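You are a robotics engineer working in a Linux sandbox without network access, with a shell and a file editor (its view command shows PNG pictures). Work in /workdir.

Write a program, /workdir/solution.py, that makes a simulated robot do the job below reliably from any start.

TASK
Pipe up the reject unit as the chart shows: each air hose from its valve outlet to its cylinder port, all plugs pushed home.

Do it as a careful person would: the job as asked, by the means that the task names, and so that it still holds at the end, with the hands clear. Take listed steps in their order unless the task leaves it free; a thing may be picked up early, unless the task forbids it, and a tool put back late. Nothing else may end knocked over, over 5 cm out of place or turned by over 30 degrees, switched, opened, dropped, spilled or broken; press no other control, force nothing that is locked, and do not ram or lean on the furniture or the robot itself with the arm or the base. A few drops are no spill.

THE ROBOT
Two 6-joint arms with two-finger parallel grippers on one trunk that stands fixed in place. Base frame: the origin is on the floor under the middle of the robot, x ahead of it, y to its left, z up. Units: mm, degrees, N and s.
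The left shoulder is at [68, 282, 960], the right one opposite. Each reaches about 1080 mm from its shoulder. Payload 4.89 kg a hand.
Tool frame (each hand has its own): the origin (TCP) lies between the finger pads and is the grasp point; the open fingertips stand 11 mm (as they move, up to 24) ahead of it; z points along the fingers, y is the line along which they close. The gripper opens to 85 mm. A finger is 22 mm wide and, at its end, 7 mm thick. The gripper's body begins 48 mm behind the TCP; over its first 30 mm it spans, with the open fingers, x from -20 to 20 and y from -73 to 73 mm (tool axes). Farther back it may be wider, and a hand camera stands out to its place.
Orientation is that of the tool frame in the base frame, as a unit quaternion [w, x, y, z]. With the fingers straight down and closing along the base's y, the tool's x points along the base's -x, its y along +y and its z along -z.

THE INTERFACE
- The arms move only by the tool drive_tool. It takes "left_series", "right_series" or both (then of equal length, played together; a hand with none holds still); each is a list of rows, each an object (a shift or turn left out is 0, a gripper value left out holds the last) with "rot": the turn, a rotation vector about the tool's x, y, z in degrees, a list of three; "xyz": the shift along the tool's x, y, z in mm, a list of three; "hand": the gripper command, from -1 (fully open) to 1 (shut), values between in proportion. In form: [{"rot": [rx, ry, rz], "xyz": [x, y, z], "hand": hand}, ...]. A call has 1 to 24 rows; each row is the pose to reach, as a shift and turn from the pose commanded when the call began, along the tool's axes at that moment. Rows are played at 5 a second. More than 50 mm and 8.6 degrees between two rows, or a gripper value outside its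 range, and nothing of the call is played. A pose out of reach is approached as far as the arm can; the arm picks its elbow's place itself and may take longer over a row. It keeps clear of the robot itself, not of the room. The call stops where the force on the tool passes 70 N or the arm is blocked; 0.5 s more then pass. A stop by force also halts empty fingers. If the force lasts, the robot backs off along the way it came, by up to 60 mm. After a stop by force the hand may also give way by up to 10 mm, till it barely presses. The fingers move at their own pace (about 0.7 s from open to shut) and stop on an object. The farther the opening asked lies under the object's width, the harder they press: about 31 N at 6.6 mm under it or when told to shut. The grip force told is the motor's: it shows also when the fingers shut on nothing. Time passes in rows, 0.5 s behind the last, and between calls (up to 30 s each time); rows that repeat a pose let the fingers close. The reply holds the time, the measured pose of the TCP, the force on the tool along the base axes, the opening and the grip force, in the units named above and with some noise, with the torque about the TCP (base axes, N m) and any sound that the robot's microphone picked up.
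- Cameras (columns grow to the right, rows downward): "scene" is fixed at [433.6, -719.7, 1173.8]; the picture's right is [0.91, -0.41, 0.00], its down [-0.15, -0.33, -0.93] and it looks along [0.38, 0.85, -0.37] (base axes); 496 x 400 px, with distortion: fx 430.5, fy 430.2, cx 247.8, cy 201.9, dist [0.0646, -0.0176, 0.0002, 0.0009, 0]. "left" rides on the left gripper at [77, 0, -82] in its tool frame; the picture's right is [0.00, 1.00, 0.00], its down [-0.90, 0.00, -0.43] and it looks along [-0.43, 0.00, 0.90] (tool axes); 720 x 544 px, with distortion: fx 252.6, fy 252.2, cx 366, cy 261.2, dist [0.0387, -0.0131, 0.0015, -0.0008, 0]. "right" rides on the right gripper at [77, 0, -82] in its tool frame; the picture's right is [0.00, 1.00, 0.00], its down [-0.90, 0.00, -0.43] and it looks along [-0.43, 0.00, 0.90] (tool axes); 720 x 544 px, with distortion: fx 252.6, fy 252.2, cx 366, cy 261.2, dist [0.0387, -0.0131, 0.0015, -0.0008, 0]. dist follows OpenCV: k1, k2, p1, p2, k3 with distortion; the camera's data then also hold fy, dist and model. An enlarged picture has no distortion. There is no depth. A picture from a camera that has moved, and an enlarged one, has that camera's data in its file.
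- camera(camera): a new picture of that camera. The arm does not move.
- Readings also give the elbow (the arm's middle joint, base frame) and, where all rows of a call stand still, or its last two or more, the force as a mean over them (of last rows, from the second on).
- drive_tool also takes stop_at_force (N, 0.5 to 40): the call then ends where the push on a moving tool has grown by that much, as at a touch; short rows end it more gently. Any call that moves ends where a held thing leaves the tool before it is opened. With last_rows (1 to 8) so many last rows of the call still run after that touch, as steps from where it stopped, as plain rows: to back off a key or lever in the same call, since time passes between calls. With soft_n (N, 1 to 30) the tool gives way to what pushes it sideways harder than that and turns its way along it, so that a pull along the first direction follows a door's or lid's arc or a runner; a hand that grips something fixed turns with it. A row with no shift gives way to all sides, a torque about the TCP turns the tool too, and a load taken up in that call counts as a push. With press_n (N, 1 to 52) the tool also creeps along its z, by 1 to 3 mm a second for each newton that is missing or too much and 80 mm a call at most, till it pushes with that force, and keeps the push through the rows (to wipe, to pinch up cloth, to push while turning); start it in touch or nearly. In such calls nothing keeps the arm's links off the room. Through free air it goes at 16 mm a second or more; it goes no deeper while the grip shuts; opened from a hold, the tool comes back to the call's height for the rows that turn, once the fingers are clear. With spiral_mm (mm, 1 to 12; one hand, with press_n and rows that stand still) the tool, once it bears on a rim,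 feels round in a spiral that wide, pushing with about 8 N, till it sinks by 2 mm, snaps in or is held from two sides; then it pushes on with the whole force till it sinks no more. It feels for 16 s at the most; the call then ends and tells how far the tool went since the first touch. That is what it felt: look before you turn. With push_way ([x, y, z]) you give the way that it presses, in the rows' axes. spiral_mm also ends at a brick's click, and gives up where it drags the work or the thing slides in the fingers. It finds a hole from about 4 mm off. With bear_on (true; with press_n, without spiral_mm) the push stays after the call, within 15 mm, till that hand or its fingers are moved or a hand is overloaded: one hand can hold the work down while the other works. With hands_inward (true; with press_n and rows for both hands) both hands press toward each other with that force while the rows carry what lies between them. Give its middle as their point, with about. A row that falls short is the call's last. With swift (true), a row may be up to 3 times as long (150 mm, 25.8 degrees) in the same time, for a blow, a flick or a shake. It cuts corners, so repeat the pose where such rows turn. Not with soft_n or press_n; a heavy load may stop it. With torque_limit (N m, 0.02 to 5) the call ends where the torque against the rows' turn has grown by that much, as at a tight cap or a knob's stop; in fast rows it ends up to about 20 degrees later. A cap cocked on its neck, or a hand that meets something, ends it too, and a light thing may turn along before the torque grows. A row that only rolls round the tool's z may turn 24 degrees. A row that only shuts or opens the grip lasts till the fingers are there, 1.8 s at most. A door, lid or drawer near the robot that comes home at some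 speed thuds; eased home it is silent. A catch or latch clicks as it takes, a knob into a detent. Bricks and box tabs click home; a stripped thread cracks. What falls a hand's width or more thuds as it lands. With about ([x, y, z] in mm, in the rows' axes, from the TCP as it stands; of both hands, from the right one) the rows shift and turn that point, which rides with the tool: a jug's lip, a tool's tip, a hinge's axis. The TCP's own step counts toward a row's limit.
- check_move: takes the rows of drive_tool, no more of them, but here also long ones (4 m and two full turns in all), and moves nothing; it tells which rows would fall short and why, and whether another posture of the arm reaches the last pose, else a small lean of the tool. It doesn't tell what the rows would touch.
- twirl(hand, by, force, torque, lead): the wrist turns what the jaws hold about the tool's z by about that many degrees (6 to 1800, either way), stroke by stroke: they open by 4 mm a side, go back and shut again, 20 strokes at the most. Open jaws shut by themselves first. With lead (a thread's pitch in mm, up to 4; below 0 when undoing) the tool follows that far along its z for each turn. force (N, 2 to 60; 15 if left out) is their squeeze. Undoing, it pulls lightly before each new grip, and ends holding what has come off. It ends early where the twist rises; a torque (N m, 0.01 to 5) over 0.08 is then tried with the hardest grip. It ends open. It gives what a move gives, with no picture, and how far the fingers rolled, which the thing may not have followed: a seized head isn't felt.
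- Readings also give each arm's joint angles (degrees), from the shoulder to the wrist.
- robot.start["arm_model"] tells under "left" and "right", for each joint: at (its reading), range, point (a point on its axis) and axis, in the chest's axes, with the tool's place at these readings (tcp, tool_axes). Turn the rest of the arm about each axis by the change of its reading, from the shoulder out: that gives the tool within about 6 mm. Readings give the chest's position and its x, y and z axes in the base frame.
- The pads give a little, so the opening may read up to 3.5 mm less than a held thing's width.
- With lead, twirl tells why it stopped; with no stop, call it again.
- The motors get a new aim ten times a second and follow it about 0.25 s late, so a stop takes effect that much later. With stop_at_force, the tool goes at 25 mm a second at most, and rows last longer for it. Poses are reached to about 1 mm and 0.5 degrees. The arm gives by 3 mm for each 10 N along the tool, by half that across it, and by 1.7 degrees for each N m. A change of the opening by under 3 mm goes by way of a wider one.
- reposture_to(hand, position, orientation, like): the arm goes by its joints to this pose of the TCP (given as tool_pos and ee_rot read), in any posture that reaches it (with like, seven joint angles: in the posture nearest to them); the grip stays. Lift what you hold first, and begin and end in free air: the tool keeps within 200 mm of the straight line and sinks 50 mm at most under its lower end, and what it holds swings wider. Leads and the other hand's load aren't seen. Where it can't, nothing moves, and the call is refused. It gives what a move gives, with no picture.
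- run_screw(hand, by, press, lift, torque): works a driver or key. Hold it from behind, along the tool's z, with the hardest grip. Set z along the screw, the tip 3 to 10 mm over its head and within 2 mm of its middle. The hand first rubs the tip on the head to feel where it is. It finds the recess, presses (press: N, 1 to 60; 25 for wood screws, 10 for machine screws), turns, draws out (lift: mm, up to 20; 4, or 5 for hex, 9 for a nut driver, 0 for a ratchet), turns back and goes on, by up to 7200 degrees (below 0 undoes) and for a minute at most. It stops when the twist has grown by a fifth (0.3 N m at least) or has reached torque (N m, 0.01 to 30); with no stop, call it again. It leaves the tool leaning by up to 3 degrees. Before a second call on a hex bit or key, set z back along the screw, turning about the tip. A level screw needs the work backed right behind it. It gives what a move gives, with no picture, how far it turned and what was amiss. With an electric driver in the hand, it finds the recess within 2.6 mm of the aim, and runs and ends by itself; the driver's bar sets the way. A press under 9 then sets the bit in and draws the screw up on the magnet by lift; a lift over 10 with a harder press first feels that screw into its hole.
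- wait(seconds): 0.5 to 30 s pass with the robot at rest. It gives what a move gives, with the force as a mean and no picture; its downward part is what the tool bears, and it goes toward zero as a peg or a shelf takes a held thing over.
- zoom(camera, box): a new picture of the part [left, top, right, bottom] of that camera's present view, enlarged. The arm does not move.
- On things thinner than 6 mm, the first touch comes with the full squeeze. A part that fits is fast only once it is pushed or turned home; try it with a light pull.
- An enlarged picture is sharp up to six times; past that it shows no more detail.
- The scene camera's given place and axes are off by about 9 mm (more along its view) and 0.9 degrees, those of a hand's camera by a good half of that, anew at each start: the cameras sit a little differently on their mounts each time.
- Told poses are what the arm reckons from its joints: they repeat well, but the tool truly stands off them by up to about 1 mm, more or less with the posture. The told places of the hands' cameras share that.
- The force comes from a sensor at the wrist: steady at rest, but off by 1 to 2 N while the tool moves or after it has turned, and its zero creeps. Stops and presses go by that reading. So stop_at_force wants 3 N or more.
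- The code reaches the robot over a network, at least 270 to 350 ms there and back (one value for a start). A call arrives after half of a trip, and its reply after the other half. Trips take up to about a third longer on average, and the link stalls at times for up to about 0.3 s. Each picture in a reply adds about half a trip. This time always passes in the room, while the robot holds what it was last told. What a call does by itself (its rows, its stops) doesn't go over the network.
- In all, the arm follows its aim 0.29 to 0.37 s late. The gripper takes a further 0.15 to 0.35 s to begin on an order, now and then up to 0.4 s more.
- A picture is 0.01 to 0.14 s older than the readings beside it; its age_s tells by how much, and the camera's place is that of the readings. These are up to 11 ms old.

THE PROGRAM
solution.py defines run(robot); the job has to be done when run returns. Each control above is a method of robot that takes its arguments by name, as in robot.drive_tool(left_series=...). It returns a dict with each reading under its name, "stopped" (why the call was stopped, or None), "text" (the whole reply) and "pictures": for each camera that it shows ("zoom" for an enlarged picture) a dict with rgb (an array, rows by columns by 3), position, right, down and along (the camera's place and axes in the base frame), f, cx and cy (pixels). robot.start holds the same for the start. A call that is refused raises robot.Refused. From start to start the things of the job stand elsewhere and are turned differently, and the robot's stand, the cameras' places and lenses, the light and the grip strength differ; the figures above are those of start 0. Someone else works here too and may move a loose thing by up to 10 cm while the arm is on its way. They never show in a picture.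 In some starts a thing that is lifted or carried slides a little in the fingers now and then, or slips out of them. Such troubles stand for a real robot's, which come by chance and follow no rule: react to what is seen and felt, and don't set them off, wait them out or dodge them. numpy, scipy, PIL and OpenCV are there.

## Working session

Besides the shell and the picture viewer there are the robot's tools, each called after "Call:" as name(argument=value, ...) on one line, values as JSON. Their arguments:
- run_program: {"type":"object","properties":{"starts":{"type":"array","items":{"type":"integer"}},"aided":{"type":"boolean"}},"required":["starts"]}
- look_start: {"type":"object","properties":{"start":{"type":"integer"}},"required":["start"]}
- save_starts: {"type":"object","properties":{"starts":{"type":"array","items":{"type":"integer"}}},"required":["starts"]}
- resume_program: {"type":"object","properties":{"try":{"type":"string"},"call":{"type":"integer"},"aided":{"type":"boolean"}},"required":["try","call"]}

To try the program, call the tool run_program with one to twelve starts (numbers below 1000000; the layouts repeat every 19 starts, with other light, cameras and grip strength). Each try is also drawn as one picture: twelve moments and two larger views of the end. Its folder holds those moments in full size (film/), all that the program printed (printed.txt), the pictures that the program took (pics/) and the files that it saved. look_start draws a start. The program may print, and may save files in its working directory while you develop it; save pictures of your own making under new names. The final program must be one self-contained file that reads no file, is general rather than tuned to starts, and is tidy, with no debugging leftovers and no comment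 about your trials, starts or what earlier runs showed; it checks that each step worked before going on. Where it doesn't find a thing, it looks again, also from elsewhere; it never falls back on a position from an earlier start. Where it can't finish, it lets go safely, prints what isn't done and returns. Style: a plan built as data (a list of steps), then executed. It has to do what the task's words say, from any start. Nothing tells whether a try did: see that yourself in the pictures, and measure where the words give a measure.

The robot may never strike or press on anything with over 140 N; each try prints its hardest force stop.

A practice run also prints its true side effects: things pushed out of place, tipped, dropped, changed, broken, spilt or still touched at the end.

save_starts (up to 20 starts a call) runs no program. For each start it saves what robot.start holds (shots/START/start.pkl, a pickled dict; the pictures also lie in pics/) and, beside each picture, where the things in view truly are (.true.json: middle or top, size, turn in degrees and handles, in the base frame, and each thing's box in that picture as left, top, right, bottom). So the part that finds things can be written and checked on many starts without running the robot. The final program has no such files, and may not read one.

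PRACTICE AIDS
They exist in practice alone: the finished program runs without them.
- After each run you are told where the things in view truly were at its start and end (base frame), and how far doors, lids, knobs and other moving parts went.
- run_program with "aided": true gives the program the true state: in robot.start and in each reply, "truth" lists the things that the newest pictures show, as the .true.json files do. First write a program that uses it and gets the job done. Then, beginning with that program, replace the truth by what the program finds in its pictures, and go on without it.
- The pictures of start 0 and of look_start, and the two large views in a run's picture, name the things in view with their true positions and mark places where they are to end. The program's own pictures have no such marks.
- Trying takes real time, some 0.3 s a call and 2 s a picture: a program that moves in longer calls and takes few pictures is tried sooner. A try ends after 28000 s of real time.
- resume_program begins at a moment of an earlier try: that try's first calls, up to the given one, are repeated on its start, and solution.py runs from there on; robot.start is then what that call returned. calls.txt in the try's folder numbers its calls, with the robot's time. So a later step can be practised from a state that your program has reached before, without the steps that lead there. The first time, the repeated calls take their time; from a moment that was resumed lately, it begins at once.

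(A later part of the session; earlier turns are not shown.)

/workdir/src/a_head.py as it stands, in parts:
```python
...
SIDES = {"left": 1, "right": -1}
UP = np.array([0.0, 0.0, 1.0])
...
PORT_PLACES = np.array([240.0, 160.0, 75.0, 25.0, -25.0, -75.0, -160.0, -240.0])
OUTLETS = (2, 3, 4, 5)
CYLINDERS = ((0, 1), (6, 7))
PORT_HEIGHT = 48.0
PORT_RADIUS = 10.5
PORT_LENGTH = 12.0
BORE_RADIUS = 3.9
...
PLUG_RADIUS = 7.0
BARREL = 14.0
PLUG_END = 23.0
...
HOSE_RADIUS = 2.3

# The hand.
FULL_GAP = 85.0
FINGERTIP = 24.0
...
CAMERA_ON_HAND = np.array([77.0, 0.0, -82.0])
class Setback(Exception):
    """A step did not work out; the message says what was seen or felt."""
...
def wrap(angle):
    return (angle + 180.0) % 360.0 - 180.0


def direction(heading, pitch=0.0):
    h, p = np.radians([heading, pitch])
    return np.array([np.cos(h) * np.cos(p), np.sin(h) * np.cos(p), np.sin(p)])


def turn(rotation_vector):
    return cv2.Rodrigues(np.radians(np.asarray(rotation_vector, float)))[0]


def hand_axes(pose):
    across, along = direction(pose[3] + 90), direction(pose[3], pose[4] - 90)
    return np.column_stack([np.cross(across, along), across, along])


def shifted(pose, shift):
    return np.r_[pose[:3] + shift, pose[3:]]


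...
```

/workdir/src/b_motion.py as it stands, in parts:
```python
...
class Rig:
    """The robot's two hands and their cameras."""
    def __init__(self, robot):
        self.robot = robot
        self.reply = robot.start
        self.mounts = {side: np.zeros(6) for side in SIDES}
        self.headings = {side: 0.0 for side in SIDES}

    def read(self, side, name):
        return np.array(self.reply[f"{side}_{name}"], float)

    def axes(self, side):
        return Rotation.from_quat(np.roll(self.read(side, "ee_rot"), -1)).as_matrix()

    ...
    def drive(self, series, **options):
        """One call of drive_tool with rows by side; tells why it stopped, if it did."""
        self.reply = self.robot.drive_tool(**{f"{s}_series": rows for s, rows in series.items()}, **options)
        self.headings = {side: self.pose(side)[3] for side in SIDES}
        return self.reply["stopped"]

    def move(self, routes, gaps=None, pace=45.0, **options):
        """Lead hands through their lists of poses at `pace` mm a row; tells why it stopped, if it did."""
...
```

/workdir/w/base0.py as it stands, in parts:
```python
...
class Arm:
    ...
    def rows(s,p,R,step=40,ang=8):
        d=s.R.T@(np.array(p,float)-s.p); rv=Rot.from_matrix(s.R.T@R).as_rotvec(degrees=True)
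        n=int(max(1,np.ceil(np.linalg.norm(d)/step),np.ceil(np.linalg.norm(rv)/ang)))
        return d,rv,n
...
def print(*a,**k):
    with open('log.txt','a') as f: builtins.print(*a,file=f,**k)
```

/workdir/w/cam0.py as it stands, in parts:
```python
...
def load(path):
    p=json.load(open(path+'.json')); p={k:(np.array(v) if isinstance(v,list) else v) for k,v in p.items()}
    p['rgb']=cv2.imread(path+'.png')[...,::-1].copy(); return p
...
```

View /workdir/w/m.png

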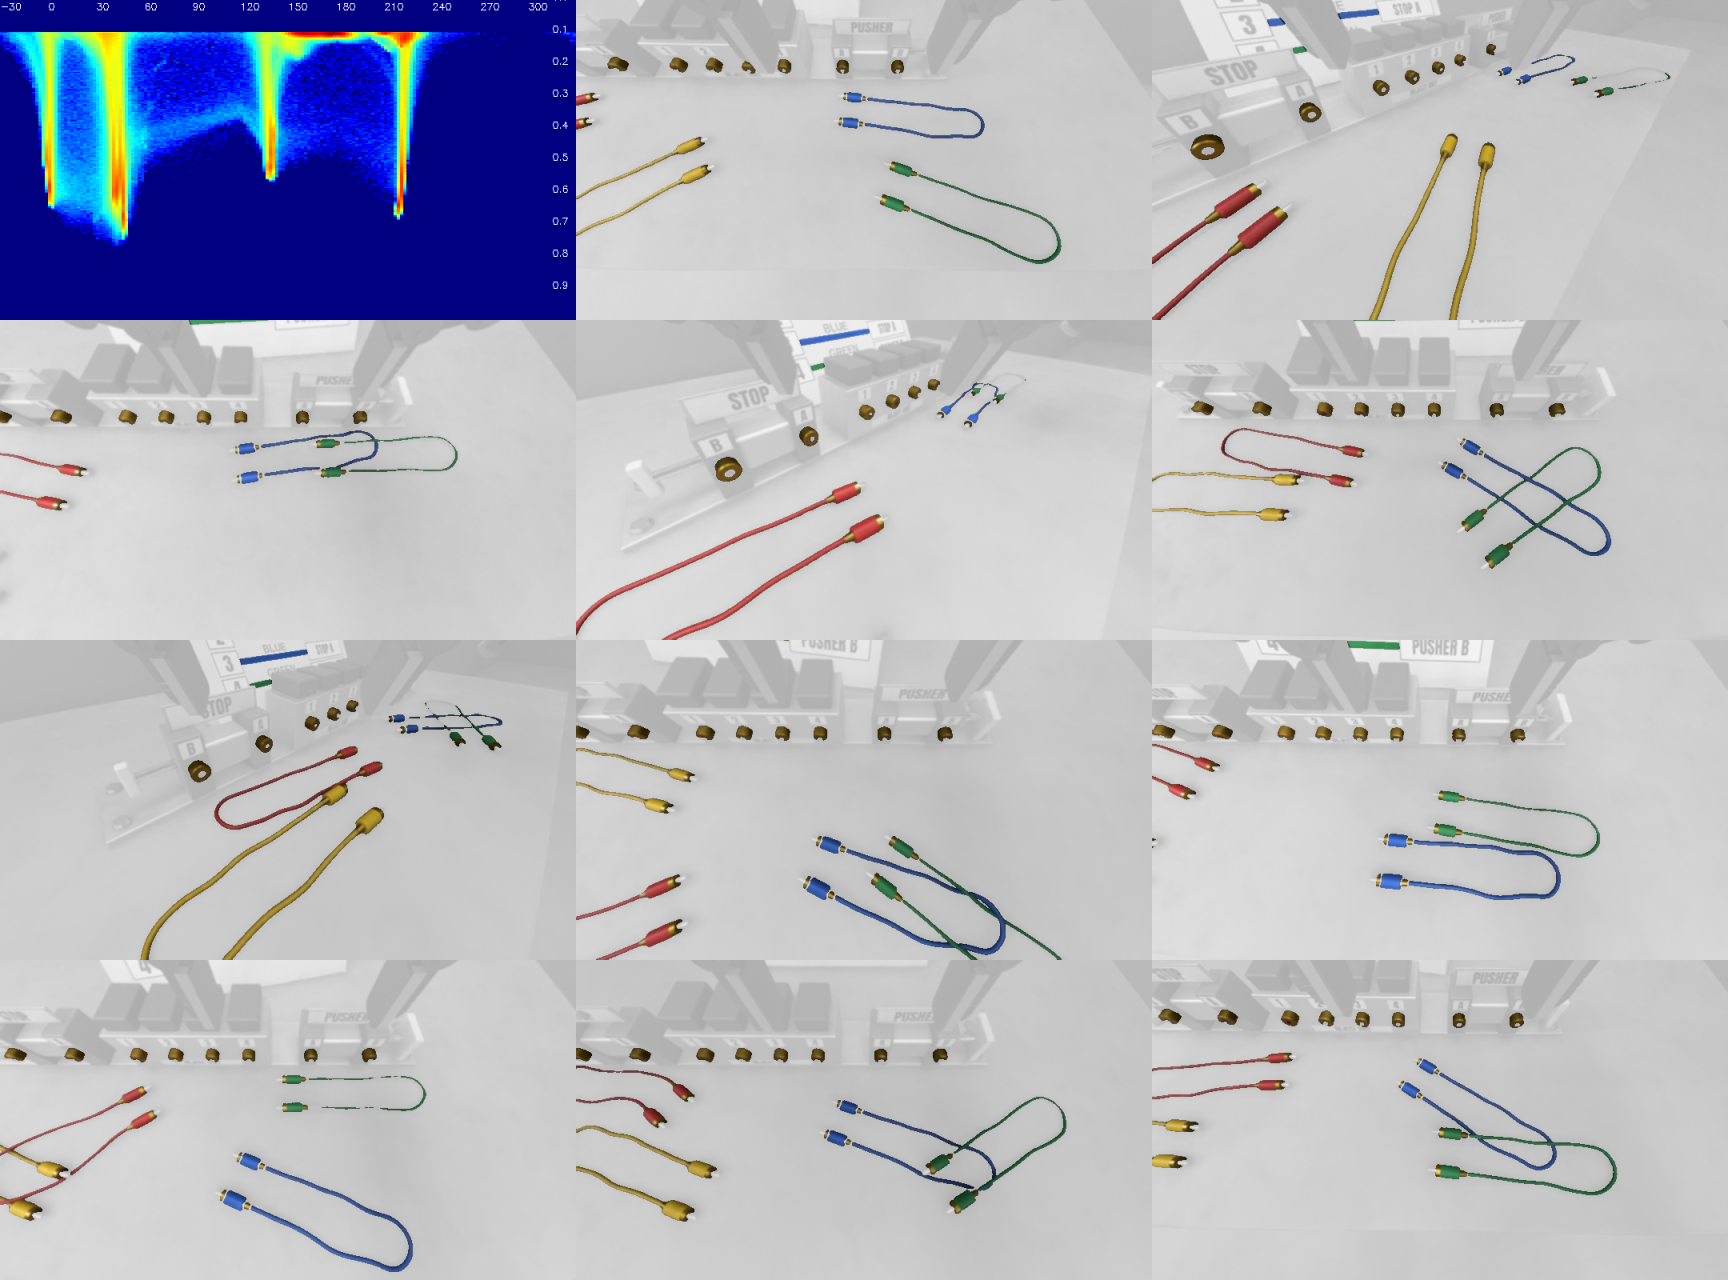

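```bash
cd /workdir; cat > src/c_view.py <<'EOF'

# ---------------------------------------------------------------- pictures

class View:
    """A picture with its camera, corrected by the error of the camera's mount (shift, turn)."""

    def __init__(self, picture, side, mount):
        self.side = side
        self.told_place = np.array(picture["position"], float)
        self.told_axes = np.column_stack([picture["right"], picture["down"], picture["along"]])
        self.focal = np.array([picture["f"], picture.get("fy", picture["f"])])
        self.middle = np.array([picture["cx"], picture["cy"]])
        self.lens = np.array(picture.get("dist", np.zeros(5)), float)
        self.remount(mount)

        rgb = cv2.GaussianBlur(np.array(picture["rgb"], np.float32), (0, 0), 0.7)
        self.grey = rgb.mean(axis=2)
        self.size = np.array(self.grey.shape[::-1])
        lit = rgb[::4, ::4][self.grey[::4, ::4] >= np.median(self.grey)] + 1
        rgb /= np.median(lit / lit.mean(axis=1, keepdims=True), axis=0)
        hue, saturation, value = cv2.split(cv2.cvtColor(rgb, cv2.COLOR_RGB2HSV))
        self.strength = saturation * value / (value + 25)
        self.vivid = np.clip((self.strength - 0.19) / 0.2, 0, 1)
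        self.tints = {colour: self.vivid * (np.abs(wrap(hue - middle)) < width)
                      for colour, (middle, width) in HUES.items()}

    def remount(self, mount):
        self.place = self.told_place + self.told_axes @ mount[:3]
        self.axes = self.told_axes @ turn(mount[3:])

    def project(self, points):
        """Pixels of points; those behind the camera or far to its side fall outside the picture."""
        local = (np.asarray(points, float) - self.place) @ self.axes
        x, y = np.moveaxis(local[..., :2] / np.maximum(local[..., 2:], 1.0), -1, 0)
        k1, k2, p1, p2, k3 = self.lens
        r2 = x * x + y * y
        radial = 1 + r2 * (k1 + r2 * (k2 + r2 * k3))
        bent = np.stack([x * radial + 2 * p1 * x * y + p2 * (r2 + 2 * x * x),
                         y * radial + 2 * p2 * x * y + p1 * (r2 + 2 * y * y)], axis=-1)
        return np.where(r2[..., None] < 3.6, bent * self.focal + self.middle, -1000.0)

    def rays(self, pixels):
        matrix = np.array([[self.focal[0], 0, self.middle[0]], [0, self.focal[1], self.middle[1]], [0, 0, 1]])
        flat = cv2.undistortPoints(np.array(pixels, float).reshape(-1, 1, 2), matrix, self.lens).reshape(-1, 2)
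        return np.column_stack([flat, np.ones(len(flat))]) @ self.axes.T

    def covers(self, points, margin=3):
        pixels = self.project(points)
        return np.all((pixels > margin) & (pixels < self.size - 1 - margin), axis=-1)

    def sample(self, image, points):
        """What one of this view's images holds at a list or grid of points."""
        pixels = self.project(points).astype(np.float32)
        grid = pixels if pixels.ndim == 3 else pixels[None]
        return cv2.remap(image, grid, None, cv2.INTER_LINEAR).reshape(pixels.shape[:-1])


def plane_grid(origin, right, down, columns, rows):
    return origin + columns[None, :, None] * right + rows[:, None, None] * down


def blobs(mask, least_area):
    """The connected parts of a mask, each as an array of (column, row)."""
    count, labels, stats, _ = cv2.connectedComponentsWithStats(mask.astype(np.uint8))
    found = []
    for label in range(1, count):
        left, top, width, height, area = stats[label]
        if area >= least_area:
            found.append(np.argwhere(labels[top:top + height, left:left + width] == label)[:, ::-1] + (left, top))
    return found


def long_axis(points):
    return np.linalg.eigh(np.cov(points.T))[1][:, -1]


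# ---------------------------------------------------------------- the unit

class Unit:
    """The reject unit: origin amid its port faces; x into the ports, y along their row to the left, z up."""

    def __init__(self, origin, heading):
        self.origin, self.heading = np.array(origin, float), float(heading)
        self.inward, self.leftward = direction(heading), direction(heading + 90)
        self.axes = np.column_stack([self.inward, self.leftward, UP])
        self.ports = self.origin + PORT_PLACES[:, None] * self.leftward
        self.bench = self.origin[2] - PORT_HEIGHT

    def point(self, depth, along, height):
        """The point at this depth behind the port faces, place along their row and height over the bench."""
        return self.origin + self.axes @ [depth, along, height - PORT_HEIGHT]

    def local(self, points):
        return (points - self.origin) @ self.axes + PORT_HEIGHT * UP


def find_unit(views):
    """The level row of eight brass blobs with the ports' spacing, roughly; None if there is none."""
    spots = [np.array([b.mean(axis=0) for b in blobs(view.tints[BRASS] > 0.5, 25)]).reshape(-1, 2) for view in views]
    seen = [(view, found) for view, found in zip(views, spots) if len(found)]
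    span = PORT_PLACES[OUTLETS[0]] - PORT_PLACES[OUTLETS[-1]]
    best, best_score = None, 0.0
    for view, found in seen:
        slopes = [ray / -ray[2] for ray in view.rays(found) if ray[2] < -0.2]
        for first, last in itertools.permutations(slopes, 2):
            row = first - last
            if row[1] <= abs(row[0]):
                continue
            middle = view.place + (first + last) / 2 * span / np.linalg.norm(row)
            unit = Unit(middle, np.degrees(np.arctan2(-row[0], row[1])))
            misses = np.array([cKDTree(there).query(other.project(unit.ports))[0]
                               * np.abs((unit.ports - other.place) @ other.axes[:, 2]) / other.focal[0]
                               for other, there in seen])
            score = np.clip(1 - misses / 25, 0, 1).sum()
            if score > best_score and np.sum(misses.min(axis=0) < 14) >= len(PORT_PLACES) - 1:
                best, best_score = Unit(middle - unit.inward * PORT_LENGTH / 2, unit.heading), score
    return best


def find_bore(view, unit, port, within):
    """The pixel of a port's bore, a colourless disc in a brass ring, near where it is expected; or None."""
    step, ring = 0.25, 8.0
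    sight = view.place - unit.ports[port]
    facing = -sight @ unit.inward / np.linalg.norm(sight)
    span = np.arange(-within - ring, within + ring + step / 2, step)
    grid = plane_grid(unit.ports[port], -unit.leftward, -UP, span, span)
    if facing < 0.45 or not view.covers(grid).all():
        return None
    own = np.arange(-ring, ring + step / 2, step)
    radius = np.hypot(*np.meshgrid(own, own))
    bore, brass = radius < BORE_RADIUS, (radius >= BORE_RADIUS) & (radius < ring - 0.5)
    pattern = (brass / brass.sum() - bore / bore.sum()).astype(np.float32)
    face = view.sample(view.strength, grid)
    _, contrast, _, (column, row) = cv2.minMaxLoc(cv2.matchTemplate(face, pattern, cv2.TM_CCORR))
    rim = face[row:row + len(own), column:column + len(own)][np.abs(radius - 6.8) < 0.5]
    if contrast < 0.15 or rim.min() < 0.25:
        return None
    return view.project(grid[row + len(own) // 2, column + len(own) // 2])


def calibrate(views, unit, bench=None):
    """The unit's pose and the cameras' mounts that fit the bores in all views, and how many each hand saw."""
    spread = np.tile([3.5, 3.5, 3.5, 0.35, 0.35, 0.35], len(SIDES))
    state = np.r_[unit.origin, unit.heading, np.zeros(len(spread))]

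    def unpack(values):
        mounts = dict(zip(SIDES, values[4:].reshape(-1, 6)))
        for view in views:
            view.remount(mounts[view.side])
        return Unit(values[:3], values[3]), mounts

    def errors(values):
        guess, _ = unpack(values)
        misses = [(view.project(guess.ports[port]) - pixel) / 0.5 for view, port, pixel in sights]
        felt = [] if bench is None else [(guess.bench - bench) / 0.5]
        return np.concatenate([*misses, values[4:] / spread, felt])

    for within in (12, 6, 3):
        sights = [(view, port, pixel) for view in views for port in range(len(PORT_PLACES))
                  if (pixel := find_bore(view, unit, port, within)) is not None]
        state = least_squares(errors, state, loss="soft_l1", f_scale=2.0).x
        unit, mounts = unpack(state)
    return unit, mounts, {side: sum(view.side == side for view, _, _ in sights) for side in SIDES}

EOF
python3 - <<'EOF'
s=open('/workdir/src/a_head.py').read()
s=s.replace('''# The hand.
''','''# Hues (middle, half width); brass falls in the same band as the yellow hose.
HUES = {"red": (355, 23), "yellow": (48, 30), "green": (125, 45), "blue": (217, 35)}
BRASS = "yellow"

# The hand.
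''')
open('/workdir/src/a_head.py','w').write(s)
EOF
cat > w/t3.py <<'EOF'
exec(open('src/a_head.py').read()+open('src/c_view.py').read())
import pickle,glob,time
np.set_printoptions(precision=2,suppress=True,linewidth=200)
out={}
for f in sorted(glob.glob('runs/007_*/D.pkl')):
    D=pickle.load(open(f,'rb'));t=time.time()
    V={k:View(p,k[1],np.zeros(6)) for k,p in D.items()}
    t1=time.time();u=find_unit([V['first0',s] for s in SIDES]);t2=time.time()
    vs=[v for k,v in V.items() if k[0][:3] in('cal','fir')]
    u2,m,n=calibrate(vs,u)
    r=[np.linalg.norm(px-v.project(u2.ports[p])) for v in vs for p in range(8) if (px:=find_bore(v,u2,p,3)) is not None]
    print(f[9:16],u.origin,round(u.heading,1),u2.origin,round(u2.heading,2),m['left'],m['right'],list(n.values()),np.r_[np.mean(r),np.max(r)],np.diff([t,t1,t2,time.time()]))
    out[f]=(u2.origin,u2.heading,m)
pickle.dump(out,open('w/cal.pkl','wb'))
EOF
python3 w/t3.py
```

```text
start0/ [860.12  56.38 792.33] 0.3 [862.83  49.48 788.41] -0.18 [-2.22  0.78  7.39  0.21 -0.63  0.18] [-2.98  3.23  1.05  0.05 -0.33  0.02] [24, 17] [0.25 0.74] [0.6  0.03 0.81]
start10 [809.9    4.04 783.41] 0.7 [812.67  -0.28 787.12] 0.11 [ 4.15  0.98 -0.16  0.22  0.44 -0.63] [ 2.23  2.73 -2.78 -0.34 -0.92  0.17] [19, 17] [0.24 0.72] [0.52 0.03 0.71]
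start11 [821.77 -55.37 791.78] -0.3 [812.87 -49.96 788.76] 0.18 [ 1.7   2.36  4.62 -0.64  0.   -0.15] [ 0.2  -4.3  -2.15  0.32  0.81 -0.2 ] [17, 22] [0.26 0.73] [0.41 0.04 0.7 ]
start14 [805.34  -6.41 794.24] -0.1 [813.06   0.4  786.72] -0.12 [ 4.87 -2.06  9.96 -0.2   0.28  0.08] [ 4.73 -3.66  8.37 -0.41  0.02  0.05] [19, 19] [0.28 0.72] [0.42 0.03 0.68]
start17 [816.59  -1.56 789.56] -0.6 [813.82   0.05 789.38] -0.03 [-1.94 -2.23  2.1  -0.12 -0.15  0.03] [ 0.92  2.41 -2.13  0.25  0.15 -0.48] [19, 21] [0.12 0.46] [0.41 0.04 0.69]
start18 [821.37   2.91 791.  ] 0.4 [812.97   0.38 786.43] -0.05 [-0.83 -2.58 -2.48  0.61 -0.24  0.19] [ 7.2  -3.13 -0.94 -0.51  0.14  0.07] [21, 19] [0.22 0.58] [0.4  0.05 0.75]
start3/ [811.42  -0.49 787.69] -0.1 [813.3   -0.14 788.55] -0.13 [-2.1   2.87 -6.18  0.41  0.2   0.41] [-0.79  0.72  1.79 -0.25  0.14  0.1 ] [19, 19] [0.2  0.67] [0.42 0.04 0.74]
start4/ [865.82   2.62 781.13] -0.8 [862.99  -0.06 787.57] -0.15 [-1.12  0.18 -3.94 -0.35 -0.17 -0.54] [ 2.35 -2.65 13.54  0.29 -0.25 -0.47] [19, 22] [0.4  1.31] [0.41 0.04 0.85]
start5/ [ 813.66 -103.96  789.35] 0.0 [813.23 -99.34 787.7 ] -0.1 [ 0.63  2.14  3.21 -0.17 -0.18  0.13] [ 3.78 -0.71  0.82 -0.    0.09  0.09] [13, 24] [0.16 0.67] [0.44 0.03 0.67]
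start9/ [812.     4.53 791.05] 0.2 [813.1   -0.47 787.81] 0.06 [-2.64 -1.83 -5.7  -0.33 -0.01  0.26] [-2.58 -4.64  1.39 -0.48 -0.33  0.  ] [19, 19] [0.23 0.76] [0.41 0.03 0.73]
```

```bash
cd /workdir; sed -i 's/SEATED = 15.0\n//; /^SEATED/d' src/a_head.py; sed -i 's/\[3.5, 3.5, 3.5, 0.35, 0.35, 0.35\]/[3.5, 3.5, 7.0, 0.5, 0.5, 0.5]/' src/c_view.py
cat > src/d_plug.py <<'EOF'

# ---------------------------------------------------------------- plugs and hoses

def plug_axes(plug):
    along, across = direction(plug[3], plug[4]), direction(plug[3] + 90)
    return np.column_stack([along, across, np.cross(along, across)])


def seated_plug(unit, port):
    return np.r_[unit.ports[port] - BARREL * unit.inward, unit.heading, 0.0]


def reversed_plug(plug):
    return np.r_[plug[:3], wrap(plug[3] + 180), -plug[4]]


def inside_outline(view, plug, rings, pixels):
    """How deep pixels lie within the outline of the solid through `rings` (place on the plug's axis, radius)."""
    angles = np.linspace(0, 2 * np.pi, 16, endpoint=False)
    own = np.vstack([np.column_stack([np.full(16, place), radius * np.cos(angles), radius * np.sin(angles)])
                     for place, radius in rings])
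    corners = view.project(plug[:3] + own @ plug_axes(plug).T)
    corners = corners[cv2.convexHull(corners.astype(np.float32), returnPoints=False).ravel()]
    edges = np.roll(corners, -1, axis=0) - corners
    normals = edges[:, ::-1] * (-1, 1) / (np.linalg.norm(edges, axis=1, keepdims=True) + 1e-9)
    depth = (pixels @ normals.T - np.sum(corners * normals, axis=1)).min(axis=1)
    return depth if len(corners) > 2 else depth - 1e3


def fit_plug(views, colour, guess, slack, fixtures=()):
    """Fit a plug's outline to the views. Gives its pose, how well its barrel is filled and the misfit.

    `slack` tells how far the pose may differ from the guess: along, across, up, in heading and in pitch.
    `fixtures` are known solids (pose, rings) whose pixels tell nothing.
    """
    barrel = ((BARREL, PLUG_RADIUS), (-BARREL, PLUG_RADIUS))
    tail = ((-BARREL, 4.0), (-PLUG_END, 2.8), (-PLUG_END - 10, HOSE_RADIUS))
    patches = []
    for view in views:
        if not view.covers(guess[:3], margin=12):
            continue
        scale = view.focal[0] / ((guess[:3] - view.place) @ view.axes[:, 2])
        span = np.arange(-45 * scale, 45 * scale, max(1.0, 0.6 * scale))
        pixels = np.round(np.stack(np.meshgrid(span, span), -1).reshape(-1, 2) + view.project(guess[:3]))
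        pixels = pixels[np.all((pixels >= 0) & (pixels < view.size), axis=1)]
        pixels = pixels[inside_outline(view, guess, ((38, 16), (-38, 16)), pixels) > 0]
        for solid in fixtures:
            pixels = pixels[inside_outline(view, *solid, pixels) < -scale]
        column, row = pixels.astype(int).T
        patches.append((view, pixels, scale, np.maximum(view.tints[colour], view.tints[BRASS])[row, column]))

    def pose(change):
        change = change * slack
        return np.r_[guess[:3] + plug_axes(guess) @ change[:3], guess[3:] + change[3:]]

    def errors(change, softness):
        plug, misses = pose(change), [change]
        for view, pixels, scale, seen in patches:
            depth = np.maximum(inside_outline(view, plug, barrel, pixels), inside_outline(view, plug, tail, pixels))
            misses.append(0.5 + 0.5 * np.tanh(depth / (softness * scale)) - seen)
        return np.concatenate(misses)

    found = np.zeros(5)
    for softness in (2.0, 0.6):
        result = least_squares(errors, found, args=(softness,), ftol=1e-4, max_nfev=25)
        found = result.x
    inner = [seen[inside_outline(view, pose(found), barrel, pixels) > 0.5 * scale]
             for view, pixels, scale, seen in patches]
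    fills = [seen.mean() for seen in inner if len(seen) > 40]
    return pose(found), float(np.mean(fills)) if fills else 0.0, result.cost


class BenchMap:
    """What some views show of the bench in front of the unit, as seen from straight above."""

    def __init__(self, views, unit, taken_ports):
        self.views, self.unit = views, unit
        self.grid = plane_grid(unit.point(0, 0, PLUG_RADIUS), unit.leftward, unit.inward,
                               np.arange(-560.0, 561.0), np.arange(-330.0, 90.0))
        self.fixtures = [(seated_plug(unit, port), ((BARREL, PORT_RADIUS), (BARREL + PORT_LENGTH, PORT_RADIUS)))
                         for port in range(len(PORT_PLACES))]
        self.fixtures += [(seated_plug(unit, port), ((BARREL, PLUG_RADIUS), (-BARREL, PLUG_RADIUS), (-PLUG_END, 3)))
                          for port in taken_ports]
        depth, along, _ = np.moveaxis(unit.local(self.grid), -1, 0)
        self.open_bench = (depth < 6) | (np.abs(along) > UNIT_HALF_LENGTH)

    def mask(self, view, colour):
        return (view.sample(view.tints[colour], self.grid) > 0.4) & self.open_bench

    def spots(self, colour):
        """Points of the bench that are covered with this colour."""
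        return self.grid[np.any([self.mask(view, colour) for view in self.views], axis=0)]

    def plugs(self, colour):
        """The loose plugs of this colour, the clearest first."""
        found, tried = [], []
        disc = cv2.getStructuringElement(cv2.MORPH_ELLIPSE, (9, 9))
        for view in self.views:
            for blob in blobs(cv2.morphologyEx(self.mask(view, colour).astype(np.uint8), cv2.MORPH_OPEN, disc), 110):
                points = self.grid[blob[:, 1], blob[:, 0]]
                middle, axis = points.mean(axis=0), long_axis(points[:, :2])
                if any(np.linalg.norm(middle - place) < 10 for place in tried):
                    continue
                plug, fill = self.fit(colour, np.r_[middle, np.degrees(np.arctan2(axis[1], axis[0])), 0.0])
                if fill > 0.7 and self.share(plug, colour) > 0.5:
                    if all(np.linalg.norm(plug[:3] - place) > 12 for place in tried):
                        found.append((fill, plug))
                    tried.append(plug[:3])
        return [plug for _, plug in sorted(found, key=lambda item: -item[0])]

    def fit(self, colour, guess):
        """The best fit of a plug that lies at about this place, whichever way it points."""
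        slack = np.array([10, 10, 0.1, 30, 0.1])
        fits = [fit_plug(self.views, colour, guess + [0, 0, 0, swing, 0], slack, self.fixtures)
                for swing in (0, 180, 90, -90)]
        plug, fill, _ = min(fits, key=lambda fit: fit[2])
        plug[3] = wrap(plug[3])
        return plug, fill

    def share(self, plug, colour):
        """How much of a plug's sleeve shows this colour."""
        sleeve = plug[:3] + np.linspace(-8, 3, 12)[:, None] * direction(plug[3])
        return max(view.sample(view.tints[colour], sleeve + 3 * UP).mean() for view in self.views)

EOF
sed -i 's/^PORT_HEIGHT = 48.0/UNIT_HALF_LENGTH = 335.0\nPORT_HEIGHT = 48.0/' src/a_head.py
cat > w/t4.py <<'EOF'
exec(open('src/a_head.py').read()+open('src/c_view.py').read()+open('src/d_plug.py').read())
import pickle,glob,time,json
np.set_printoptions(precision=1,suppress=True,linewidth=200)
cal=pickle.load(open('w/cal.pkl','rb'))
for f in sorted(glob.glob('runs/007_*/D.pkl')):
    s=f.split('start')[1].split('/')[0];th={}
    for c in ['scene','left','right']:
        for t in json.load(open(f'shots/{s}/pics/000_{c}.true.json'))['things']: th[(t['name'],tuple(t['centre']))]=t
    D=pickle.load(open(f,'rb'));t=time.time();o,h,m=cal[f];u=Unit(o,h)
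    B=BenchMap([View(D['survey0',k],k,m[k]) for k in SIDES],u,[]);txt=''
    for c in HUES:
        T=[np.r_[v['centre'],v['yaw']+90] for k,v in th.items() if k[0]==c+' hose plug']
        P=B.plugs(c);txt+=' '+c[0]
        for p in P:
            q=min(T,key=lambda q:np.linalg.norm(q[:3]-p[:3]));txt+=' (%.1f %.0f)'%(np.linalg.norm(q[:2]-p[:2]),wrap(p[3]-q[3]))
    print(s,txt,round(time.time()-t,1))
f='runs/007_start0/D.pkl';D=pickle.load(open(f,'rb'));o,h,m=cal[f];u=Unit(o,h);ims=[]
for key,dep in [(('calB0','left'),12),(('calB0','right'),12),(('first0','left'),12),(('calB0','left'),30),(('calB0','right'),30),(('first0','left'),30)]:
    v=View(D[key],key[1],m[key[1]])
    g=plane_grid(u.point(dep,0,0),-u.leftward,-UP,np.arange(-380,380,.5),np.arange(-130,10,.5))
    im=np.dstack([v.sample(np.array(D[key]['rgb'])[...,c].copy(),g) for c in (2,1,0)]).copy()
    for z in range(0,130,20): im[(130-z)*2,::6]=(0,0,255)
    for y in range(-350,351,50): im[::6,(380+y)*2]=(0,0,255)
    ims.append(im)
cv2.imwrite('w/m.png',np.vstack(ims))
EOF
python3 w/t3.py | cut -c1-80; python3 w/t4.py
```

```text
start0/ [860.12  56.38 792.33] 0.3 [862.84  49.52 788.29] -0.17 [-2.2   0.78  7.
start10 [809.9    4.04 783.41] 0.7 [812.68  -0.22 787.15] 0.11 [ 4.21  1.02 -0.1
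start11 [821.77 -55.37 791.78] -0.3 [812.86 -49.95 788.7 ] 0.19 [ 1.7   2.3   4.
start14 [805.34  -6.41 794.24] -0.1 [813.1    0.48 786.68] -0.11 [ 4.87 -2.1  10
start17 [816.59  -1.56 789.56] -0.6 [813.8    0.06 789.39] -0.02 [-1.91 -2.25  2
start18 [821.37   2.91 791.  ] 0.4 [812.97   0.36 786.5 ] -0.07 [-0.8  -2.5  -2.
start3/ [811.42  -0.49 787.69] -0.1 [813.32  -0.22 788.38] -0.14 [-2.15  2.78 -6
start4/ [865.82   2.62 781.13] -0.8 [863.02  -0.02 787.46] -0.14 [-1.11  0.08 -3
start5/ [ 813.66 -103.96  789.35] 0.0 [813.22 -99.37 787.58] -0.12 [ 0.6   2.04 
start9/ [812.     4.53 791.05] 0.2 [813.07  -0.48 787.77] 0.06 [-2.65 -1.9  -5.6
0  r (1.1 1) (0.9 1) y (0.7 0) (0.8 0) g (1.9 -0) (1.9 -0) b (2.7 0) (6.0 -0) 7.9
10  r (2.0 -0) (2.5 -0) y (2.6 -1) (3.1 -1) g (2.7 1) (3.0 1) b (1.9 -0) (2.0 0) 7.8
11  r (1.5 0) (1.0 0) y (1.7 1) (0.8 1) g (1.9 -1) (2.1 0) b (2.2 -0) (1.7 0) 8.4
14  r (1.6 -0) (2.4 -0) y (2.2 0) (3.0 -0) g (1.9 0) (1.5 0) b (1.4 -0) (2.1 -0) 10.9
17  r (3.3 -0) (3.9 -0) y (3.1 -0) (2.0 -0) g (2.9 1) (1.0 0) b (1.7 1) (2.0 1) 8.9
18  r (2.6 0) (2.1 1) y (2.1 -1) (1.7 -1) g (1.1 0) (1.2 -0) b (1.8 -0) (2.0 -0) 8.2
3  r (2.2 0) (2.7 0) y (1.5 -0) (1.5 -1) g (1.8 -0) (1.7 -0) b (1.7 -0) (2.0 -0) 10.3
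4  r (1.1 1) (1.2 1) y (1.6 0) (2.0 0) g (1.5 0) (1.4 0) b (2.9 -1) (2.5 -1) 8.1
5  r (1.8 -0) (1.2 -0) y (1.2 0) (2.1 -0) g (1.3 -0) (2.4 0) b (1.5 -0) (1.8 1) 9.1
9  r (2.5 -0) (2.9 0) y (1.5 0) (2.1 0) g (1.6 -0) (1.2 -0) b (2.3 1) (2.2 1) 10.3
```

View /workdir/w/m.png

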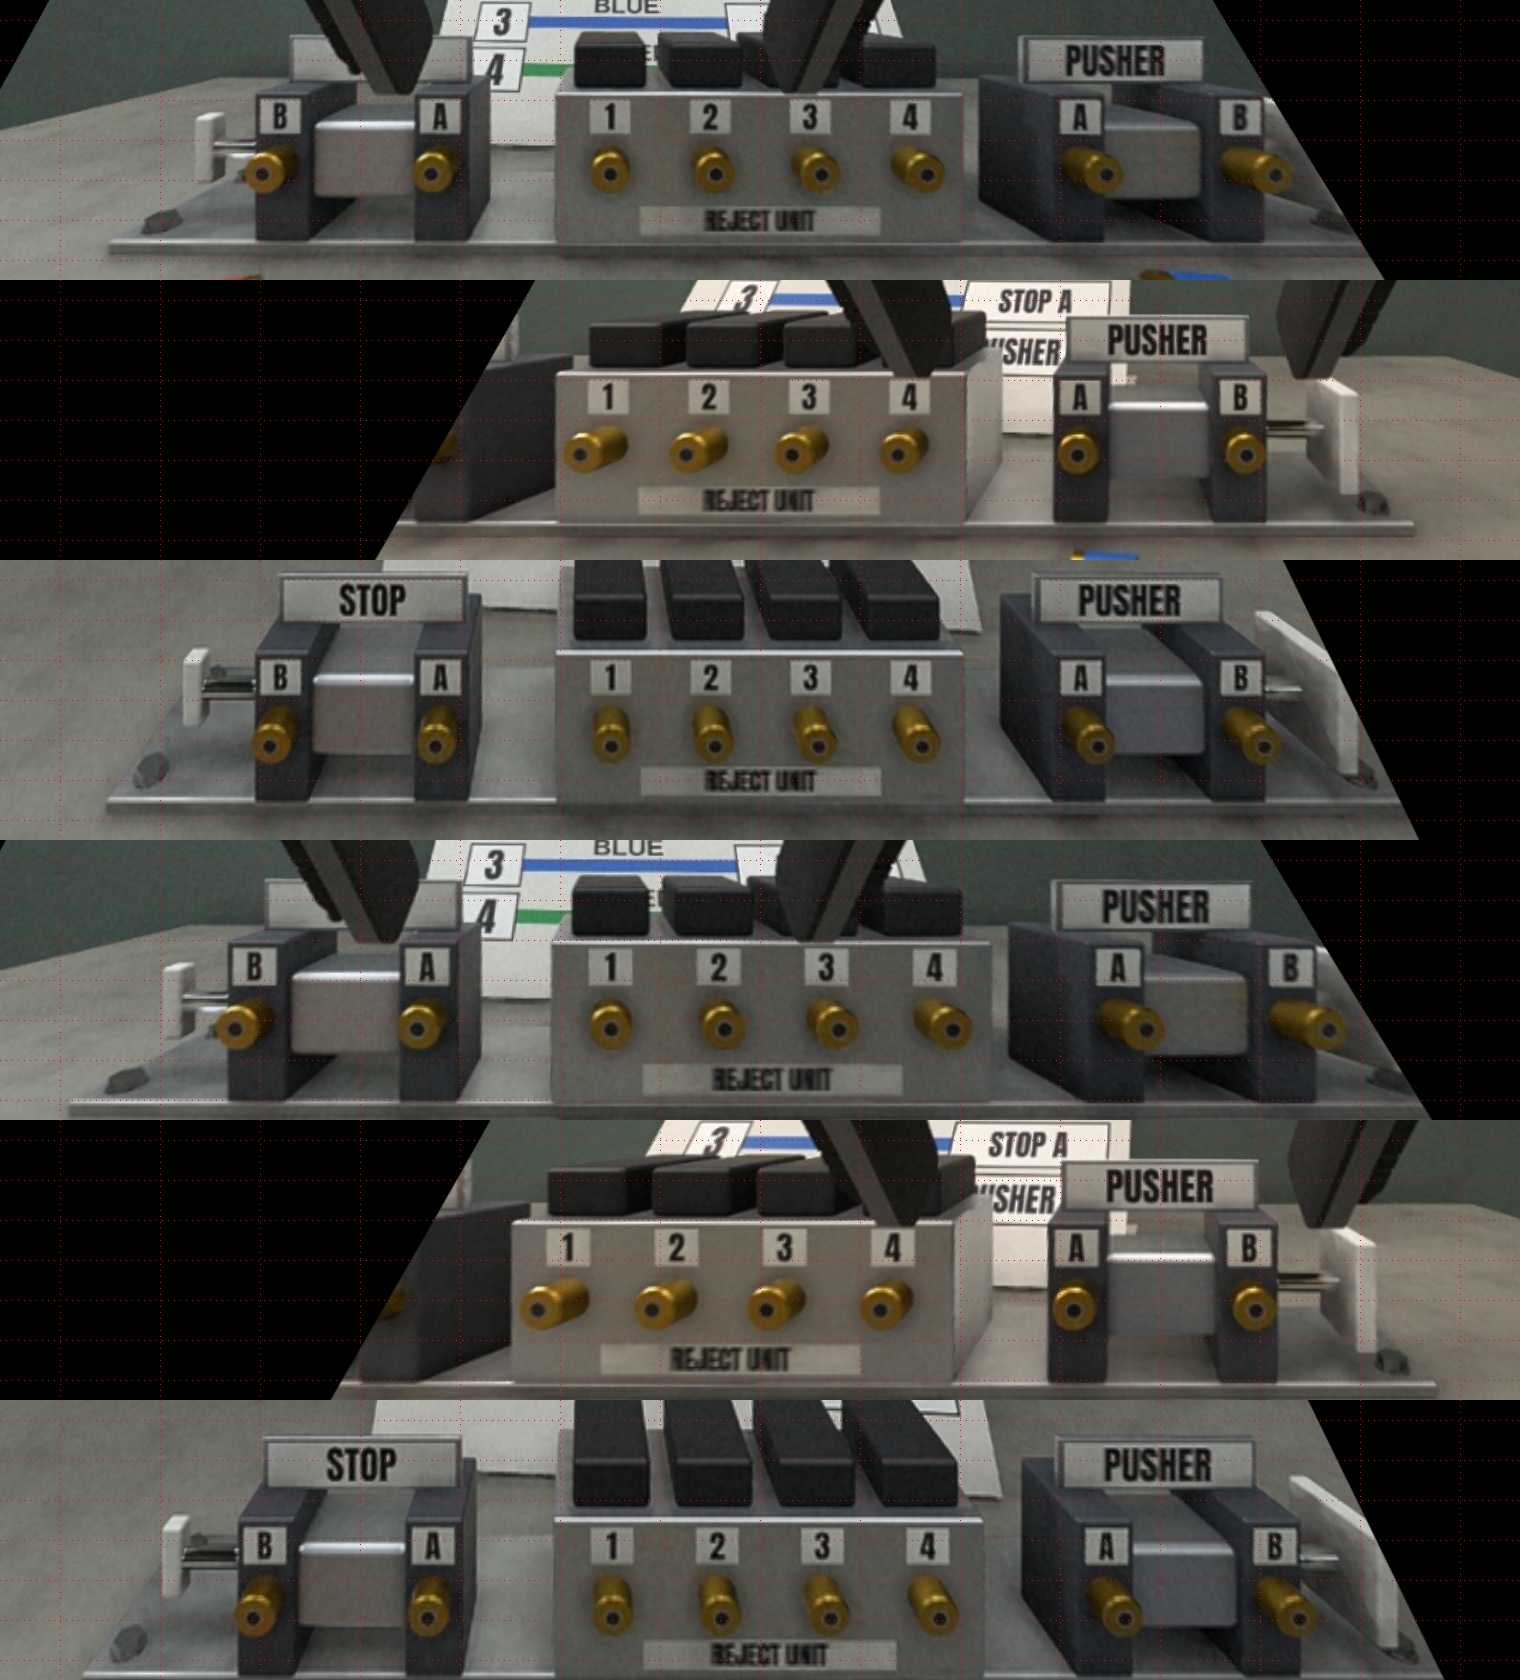

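```bash
cd /workdir; python3 - <<'EOF'
s=open('src/c_view.py').read()
s=s.replace('def calibrate(views, unit, bench=None):','def calibrate(views, unit):')
s=s.replace('''        felt = [] if bench is None else [(guess.bench - bench) / 0.5]
        return np.concatenate([*misses, values[4:] / spread, felt])''','''        return np.concatenate([*misses, values[4:] / spread])''')
s+='''
# ---------------------------------------------------------------- the chart

def lettering(patch):
    """The dark marks that lie wholly within a patch of label, from left to right."""
    patch = np.clip(patch, 0, 255).astype(np.uint8)
    paper = np.percentile(patch, 80)
    ink = patch < (paper + np.percentile(patch, 3)) / 2
    last = np.array(patch.shape[::-1]) - 1
    marks = [mark for mark in blobs(ink, 30)
             if mark.min() > 0 and np.all(mark.max(axis=0) < last) and np.ptp(mark[:, 1]) > 0.35 * len(patch)]
    if not marks:
        raise Setback("a label shows no lettering")
    return sorted(marks, key=lambda mark: mark[:, 0].mean())


def shape_of(marks):
    """Marks as a vector of unit length, so that a dot product tells how alike two texts are."""
    points = np.vstack(marks)
    points = points - points.min(axis=0)
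    bitmap = np.zeros(points.max(axis=0)[::-1] + 1, np.float32)
    bitmap[points[:, 1], points[:, 0]] = 1
    bitmap = cv2.GaussianBlur(cv2.resize(bitmap, (64, 32), interpolation=cv2.INTER_AREA), (0, 0), 1.2).ravel()
    return (bitmap - bitmap.mean()) / (bitmap.std() * np.sqrt(bitmap.size) + 1e-9)


def read_labels(views, unit):
    """The shapes of each port's label: (number,) at an outlet, (cylinder's name, letter) at a cylinder."""
    def read(depth, along, height, half_width, half_height):
        grid = plane_grid(unit.point(depth, along, height), -unit.leftward, -UP,
                          np.arange(-half_width, half_width, 0.3), np.arange(-half_height, half_height, 0.3))
        view = views["left" if along > 0 else "right"]
        return shape_of(lettering(view.sample(view.grey, grid)))

    labels = {port: (read(PORT_LENGTH, along, 71, 9, 9.6),) for port, along in enumerate(PORT_PLACES)}
    for ports in CYLINDERS:
        name = read(38, PORT_PLACES[list(ports)].mean(), 94, 40, 11)
        labels.update({port: (name, *labels[port]) for port in ports})
    return labels


def chart_bars(view, unit):
    """The chart's coloured bars from the top down, as (colour, pixels of the left and right end)."""
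    bars = []
    for colour in HUES:
        behind = []
        for blob in blobs(view.tints[colour] > 0.5, 60):
            ray = view.rays(blob.mean(axis=0))[0]
            if unit.local(view.place + ray * (view.place[2] - unit.bench) / max(-ray[2], 0.01))[0] > 120:
                behind.append(blob)
        if not behind:
            raise Setback(f"the chart's {colour} line is not in sight")
        bar = max(behind, key=len)
        middle, axis = bar.mean(axis=0), long_axis(bar)
        ends = middle + np.percentile((bar - middle) @ axis, [0.5, 99.5])[:, None] * axis
        rays = view.rays(ends)
        rays /= np.linalg.norm(rays, axis=1, keepdims=True)
        bars.append((rays[:, 2].mean(), colour, ends[np.argsort(-rays @ unit.leftward)]))
    return [bar[1:] for bar in sorted(bars, key=lambda bar: -bar[0])]


def read_chart(view, unit, labels):
    """For each hose its (outlet, cylinder port), by matching the chart's lettering to the unit's labels."""
    length, pitch = 300.0, 85.0
    bars = chart_bars(view, unit)
    flat = np.array([(end, row * pitch) for row in range(len(bars)) for end in (0.0, length)])
    mapping = cv2.findHomography(flat, np.vstack([ends for _, ends in bars]))[0]
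    if mapping is None:
        raise Setback("the chart's lines make no table")

    def marks(row, start, end):
        grid = np.stack(np.meshgrid(np.arange(start * length, end * length),
                                    np.arange((row - 0.37) * pitch, (row + 0.37) * pitch)), -1)
        pixels = cv2.perspectiveTransform(grid, mapping).astype(np.float32)
        return lettering(cv2.remap(view.grey, pixels, None, cv2.INTER_LINEAR))

    def match(texts, ports):
        likeness = np.array([[np.mean([a @ b for a, b in zip(text, labels[port])]) for port in ports]
                             for text in texts])
        rows, columns = linear_sum_assignment(-likeness)
        note("likeness", likeness[rows, columns].round(2), np.sort(likeness, axis=1)[:, -2].round(2))  #DEV
        if likeness[rows, columns].min() < 0.55:
            raise Setback("the chart's lettering does not match the unit's labels")
        return [ports[column] for column in columns]

    numbers = [(shape_of(marks(row, -0.25, -0.03)),) for row in range(len(bars))]
    names = [marks(row, 1.03, 1.72) for row in range(len(bars))]
    if min(map(len, names)) < 2:
        raise Setback("a cylinder port on the chart is not legible")
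    names = [(shape_of(name[:-1]), shape_of(name[-1:])) for name in names]
    pairs = zip(match(numbers, OUTLETS), match(names, sum(CYLINDERS, ())))
    return {colour: pair for (colour, _), pair in zip(bars, pairs)}

'''
open('src/c_view.py','w').write(s)

s=open('src/b_motion.py').read()
s+='''    def travel(self, routes, gaps=None, pace=45.0):
        """A move through free air, which has to arrive."""
        stopped = self.move(routes, gaps, pace)
        if stopped:
            raise Setback(f"a move was cut short: {stopped}")
        for side, route in routes.items():
            miss = self.pose(side) - route[-1]
            if np.linalg.norm(miss[:3]) > 4 or np.abs(miss[3:]).max() > 3:
                raise Setback(f"the {side} hand did not get to its place")

    def feel(self, side, shift, force=4.0):
        """Move slowly until the hand touches something; tells whether it did."""
        return bool(self.move({side: [shifted(self.pose(side), shift)]}, pace=2.0, stop_at_force=force))

    def set_gap(self, side, gap):
        """Open or shut the fingers; gives the gap at which they came to rest."""
        self.drive({side: [{"hand": 1 - 2 * gap / FULL_GAP}]})
        return float(self.read(side, "finger_gap"))

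    def look(self, side):
        return View(self.robot.camera(camera=side)["pictures"][side], side, self.mounts[side])

    def look_at(self, side, point, radius):
        """An enlarged view of what lies within `radius` of a point."""
        whole, axes = self.robot.start["pictures"][side], self.axes(side)
        place = self.read(side, "tool_pos") + axes @ CAMERA_ON_HAND
        local = (point - place) @ axes @ self.camera_axes[side]
        size = np.array(np.shape(whole["rgb"])[1::-1])
        half = size / 2 * np.clip(2 * whole["f"] * radius / local[2] / size[1], 1 / 6, 0.9)
        middle = np.clip(whole["f"] * local[:2] / local[2] + (whole["cx"], whole["cy"]), half, size - half)
        return self.enlarge(side, middle - half, middle + half)

    def enlarge(self, side, first, last):
        reply = self.robot.zoom(camera=side, box=[int(edge) for edge in (*first, *last)])
        return View(reply["pictures"]["zoom"], side, self.mounts[side])

    def reaches(self, side, pose):
        """Whether the arm, in the posture it started in, gets to a pose with some travel left in each joint."""
        model = self.robot.start["arm_model"][side]
        limits = np.array(model["range"], float)
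        joints = limits[:, 1] > limits[:, 0]
        at, points, axes = (np.array(model[key], float)[joints] for key in ("at", "point", "axis"))
        chest = np.array(self.robot.start["chest axes"], float)
        place, facing = chest @ (pose[:3] - self.robot.start["chest position"]), chest @ hand_axes(pose)
        change = np.zeros(len(at))
        change[-1] = pose[3] * np.sign(axes[-1, 2])
        for _ in range(25):
            rotation, shift, hinges = np.eye(3), np.zeros(3), []
            for point, axis, angle in zip(points, axes, change):
                hinges.append((rotation @ point + shift, rotation @ axis))
                rotation = rotation @ turn(axis * angle)
                shift = hinges[-1][0] - rotation @ point
            tcp, (pivots, ways) = rotation @ model["tcp"] + shift, np.swapaxes(hinges, 0, 1)
            twist = cv2.Rodrigues(facing @ np.array(model["tool_axes"]) @ rotation.T)[0].ravel()
            error = np.r_[(place - tcp) / 500, twist]
            if np.linalg.norm(error) < 2e-3:
                spare = np.array([10, 10, 18, 10, 10, 4])
                return bool(np.all(np.abs(at + change - limits[joints].mean(axis=1))
                                   < np.ptp(limits[joints], axis=1) / 2 - spare))
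            jacobian = np.hstack([np.cross(ways, tcp - pivots) / 500, ways]).T
            step = np.linalg.solve(jacobian.T @ jacobian + 1e-3 * np.eye(len(at)), jacobian.T @ error)
            change += np.degrees(step) * min(1.0, 0.4 / np.abs(step).max())
        return False

'''
s=s.replace('''        self.headings = {side: 0.0 for side in SIDES}
''','''        self.headings = {side: 0.0 for side in SIDES}
        self.camera_axes = {side: self.axes(side).T @ camera_axes(robot.start["pictures"][side]) for side in SIDES}
''')
open('src/b_motion.py','w').write(s)
s=open('src/c_view.py').read()
s=s.replace('np.column_stack([picture["right"], picture["down"], picture["along"]])','camera_axes(picture)')
s=s.replace('''class View:''','''def camera_axes(picture):
    return np.column_stack([picture["right"], picture["down"], picture["along"]])


class View:''')
open('src/c_view.py','w').write(s)
EOF
cat > w/lib.py <<'EOF'
import pickle,glob,time,json,os,sys
exec(''.join(open(f'/workdir/src/{n}.py').read() for n in ['a_head','c_view','d_plug','b_motion','e_grip','f_job'] if os.path.exists(f'/workdir/src/{n}.py')))
np.set_printoptions(precision=2,suppress=True,linewidth=200)
def note(*a): print(*a)
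def loadpic(path):
    path=path.replace('.png','');p=json.load(open(path+'.json'));p['rgb']=cv2.imread(path+'.png')[...,::-1].copy();return p
class Fake:
    start=pickle.load(open('/workdir/shots/0/start.pkl','rb'))
EOF
cat > w/t5.py <<'EOF'
exec(open('w/lib.py').read())
rig=Rig(Fake());t=time.time();n=0
for x,z,h,tilt in [(840,808,0,15),(840,808,0,25),(840,808,0,35),(790,808,0,25),(750,1110,0,25),(750,1110,0,15),(750,1110,0,0),(750,768,-90,25),(750,768,50,25),(750,768,-50,25),(750,768,90,25),(750,768,90,0),(750,768,150,0),(750,768,-170,0),(830,900,0,8)]:
    ys=[y for y in range(-400,500,10) if rig.reaches('left',np.array([x,y,z,h,tilt]))];n+=90
    yr=[y for y in range(400,-500,-10) if rig.reaches('right',np.array([x,y,z,-h,tilt]))];n+=90
    print(x,z,h,tilt,ys[:1],ys[-1:],len(ys),yr[:1],len(yr))
print((time.time()-t)/n)
EOF
python3 w/t5.py
```

```text
840 808 0 15 [-140] [490] 64 [130] 63
840 808 0 25 [-180] [490] 68 [180] 68
840 808 0 35 [-210] [490] 71 [210] 71
790 808 0 25 [-230] [490] 73 [230] 73
750 1110 0 25 [-170] [490] 67 [170] 67
750 1110 0 15 [-120] [490] 62 [110] 61
750 1110 0 0 [-10] [490] 51 [10] 51
750 768 -90 25 [-270] [490] 77 [270] 77
750 768 50 25 [-160] [490] 66 [160] 66
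750 768 -50 25 [-310] [490] 81 [310] 81
750 768 90 25 [-70] [490] 57 [70] 57
750 768 90 0 [-170] [490] 67 [170] 67
750 768 150 0 [20] [490] 48 [-20] 48
750 768 -170 0 [-170] [290] 47 [170] 47
830 900 0 8 [-90] [490] 59 [90] 59
0.0014134549211572717
```

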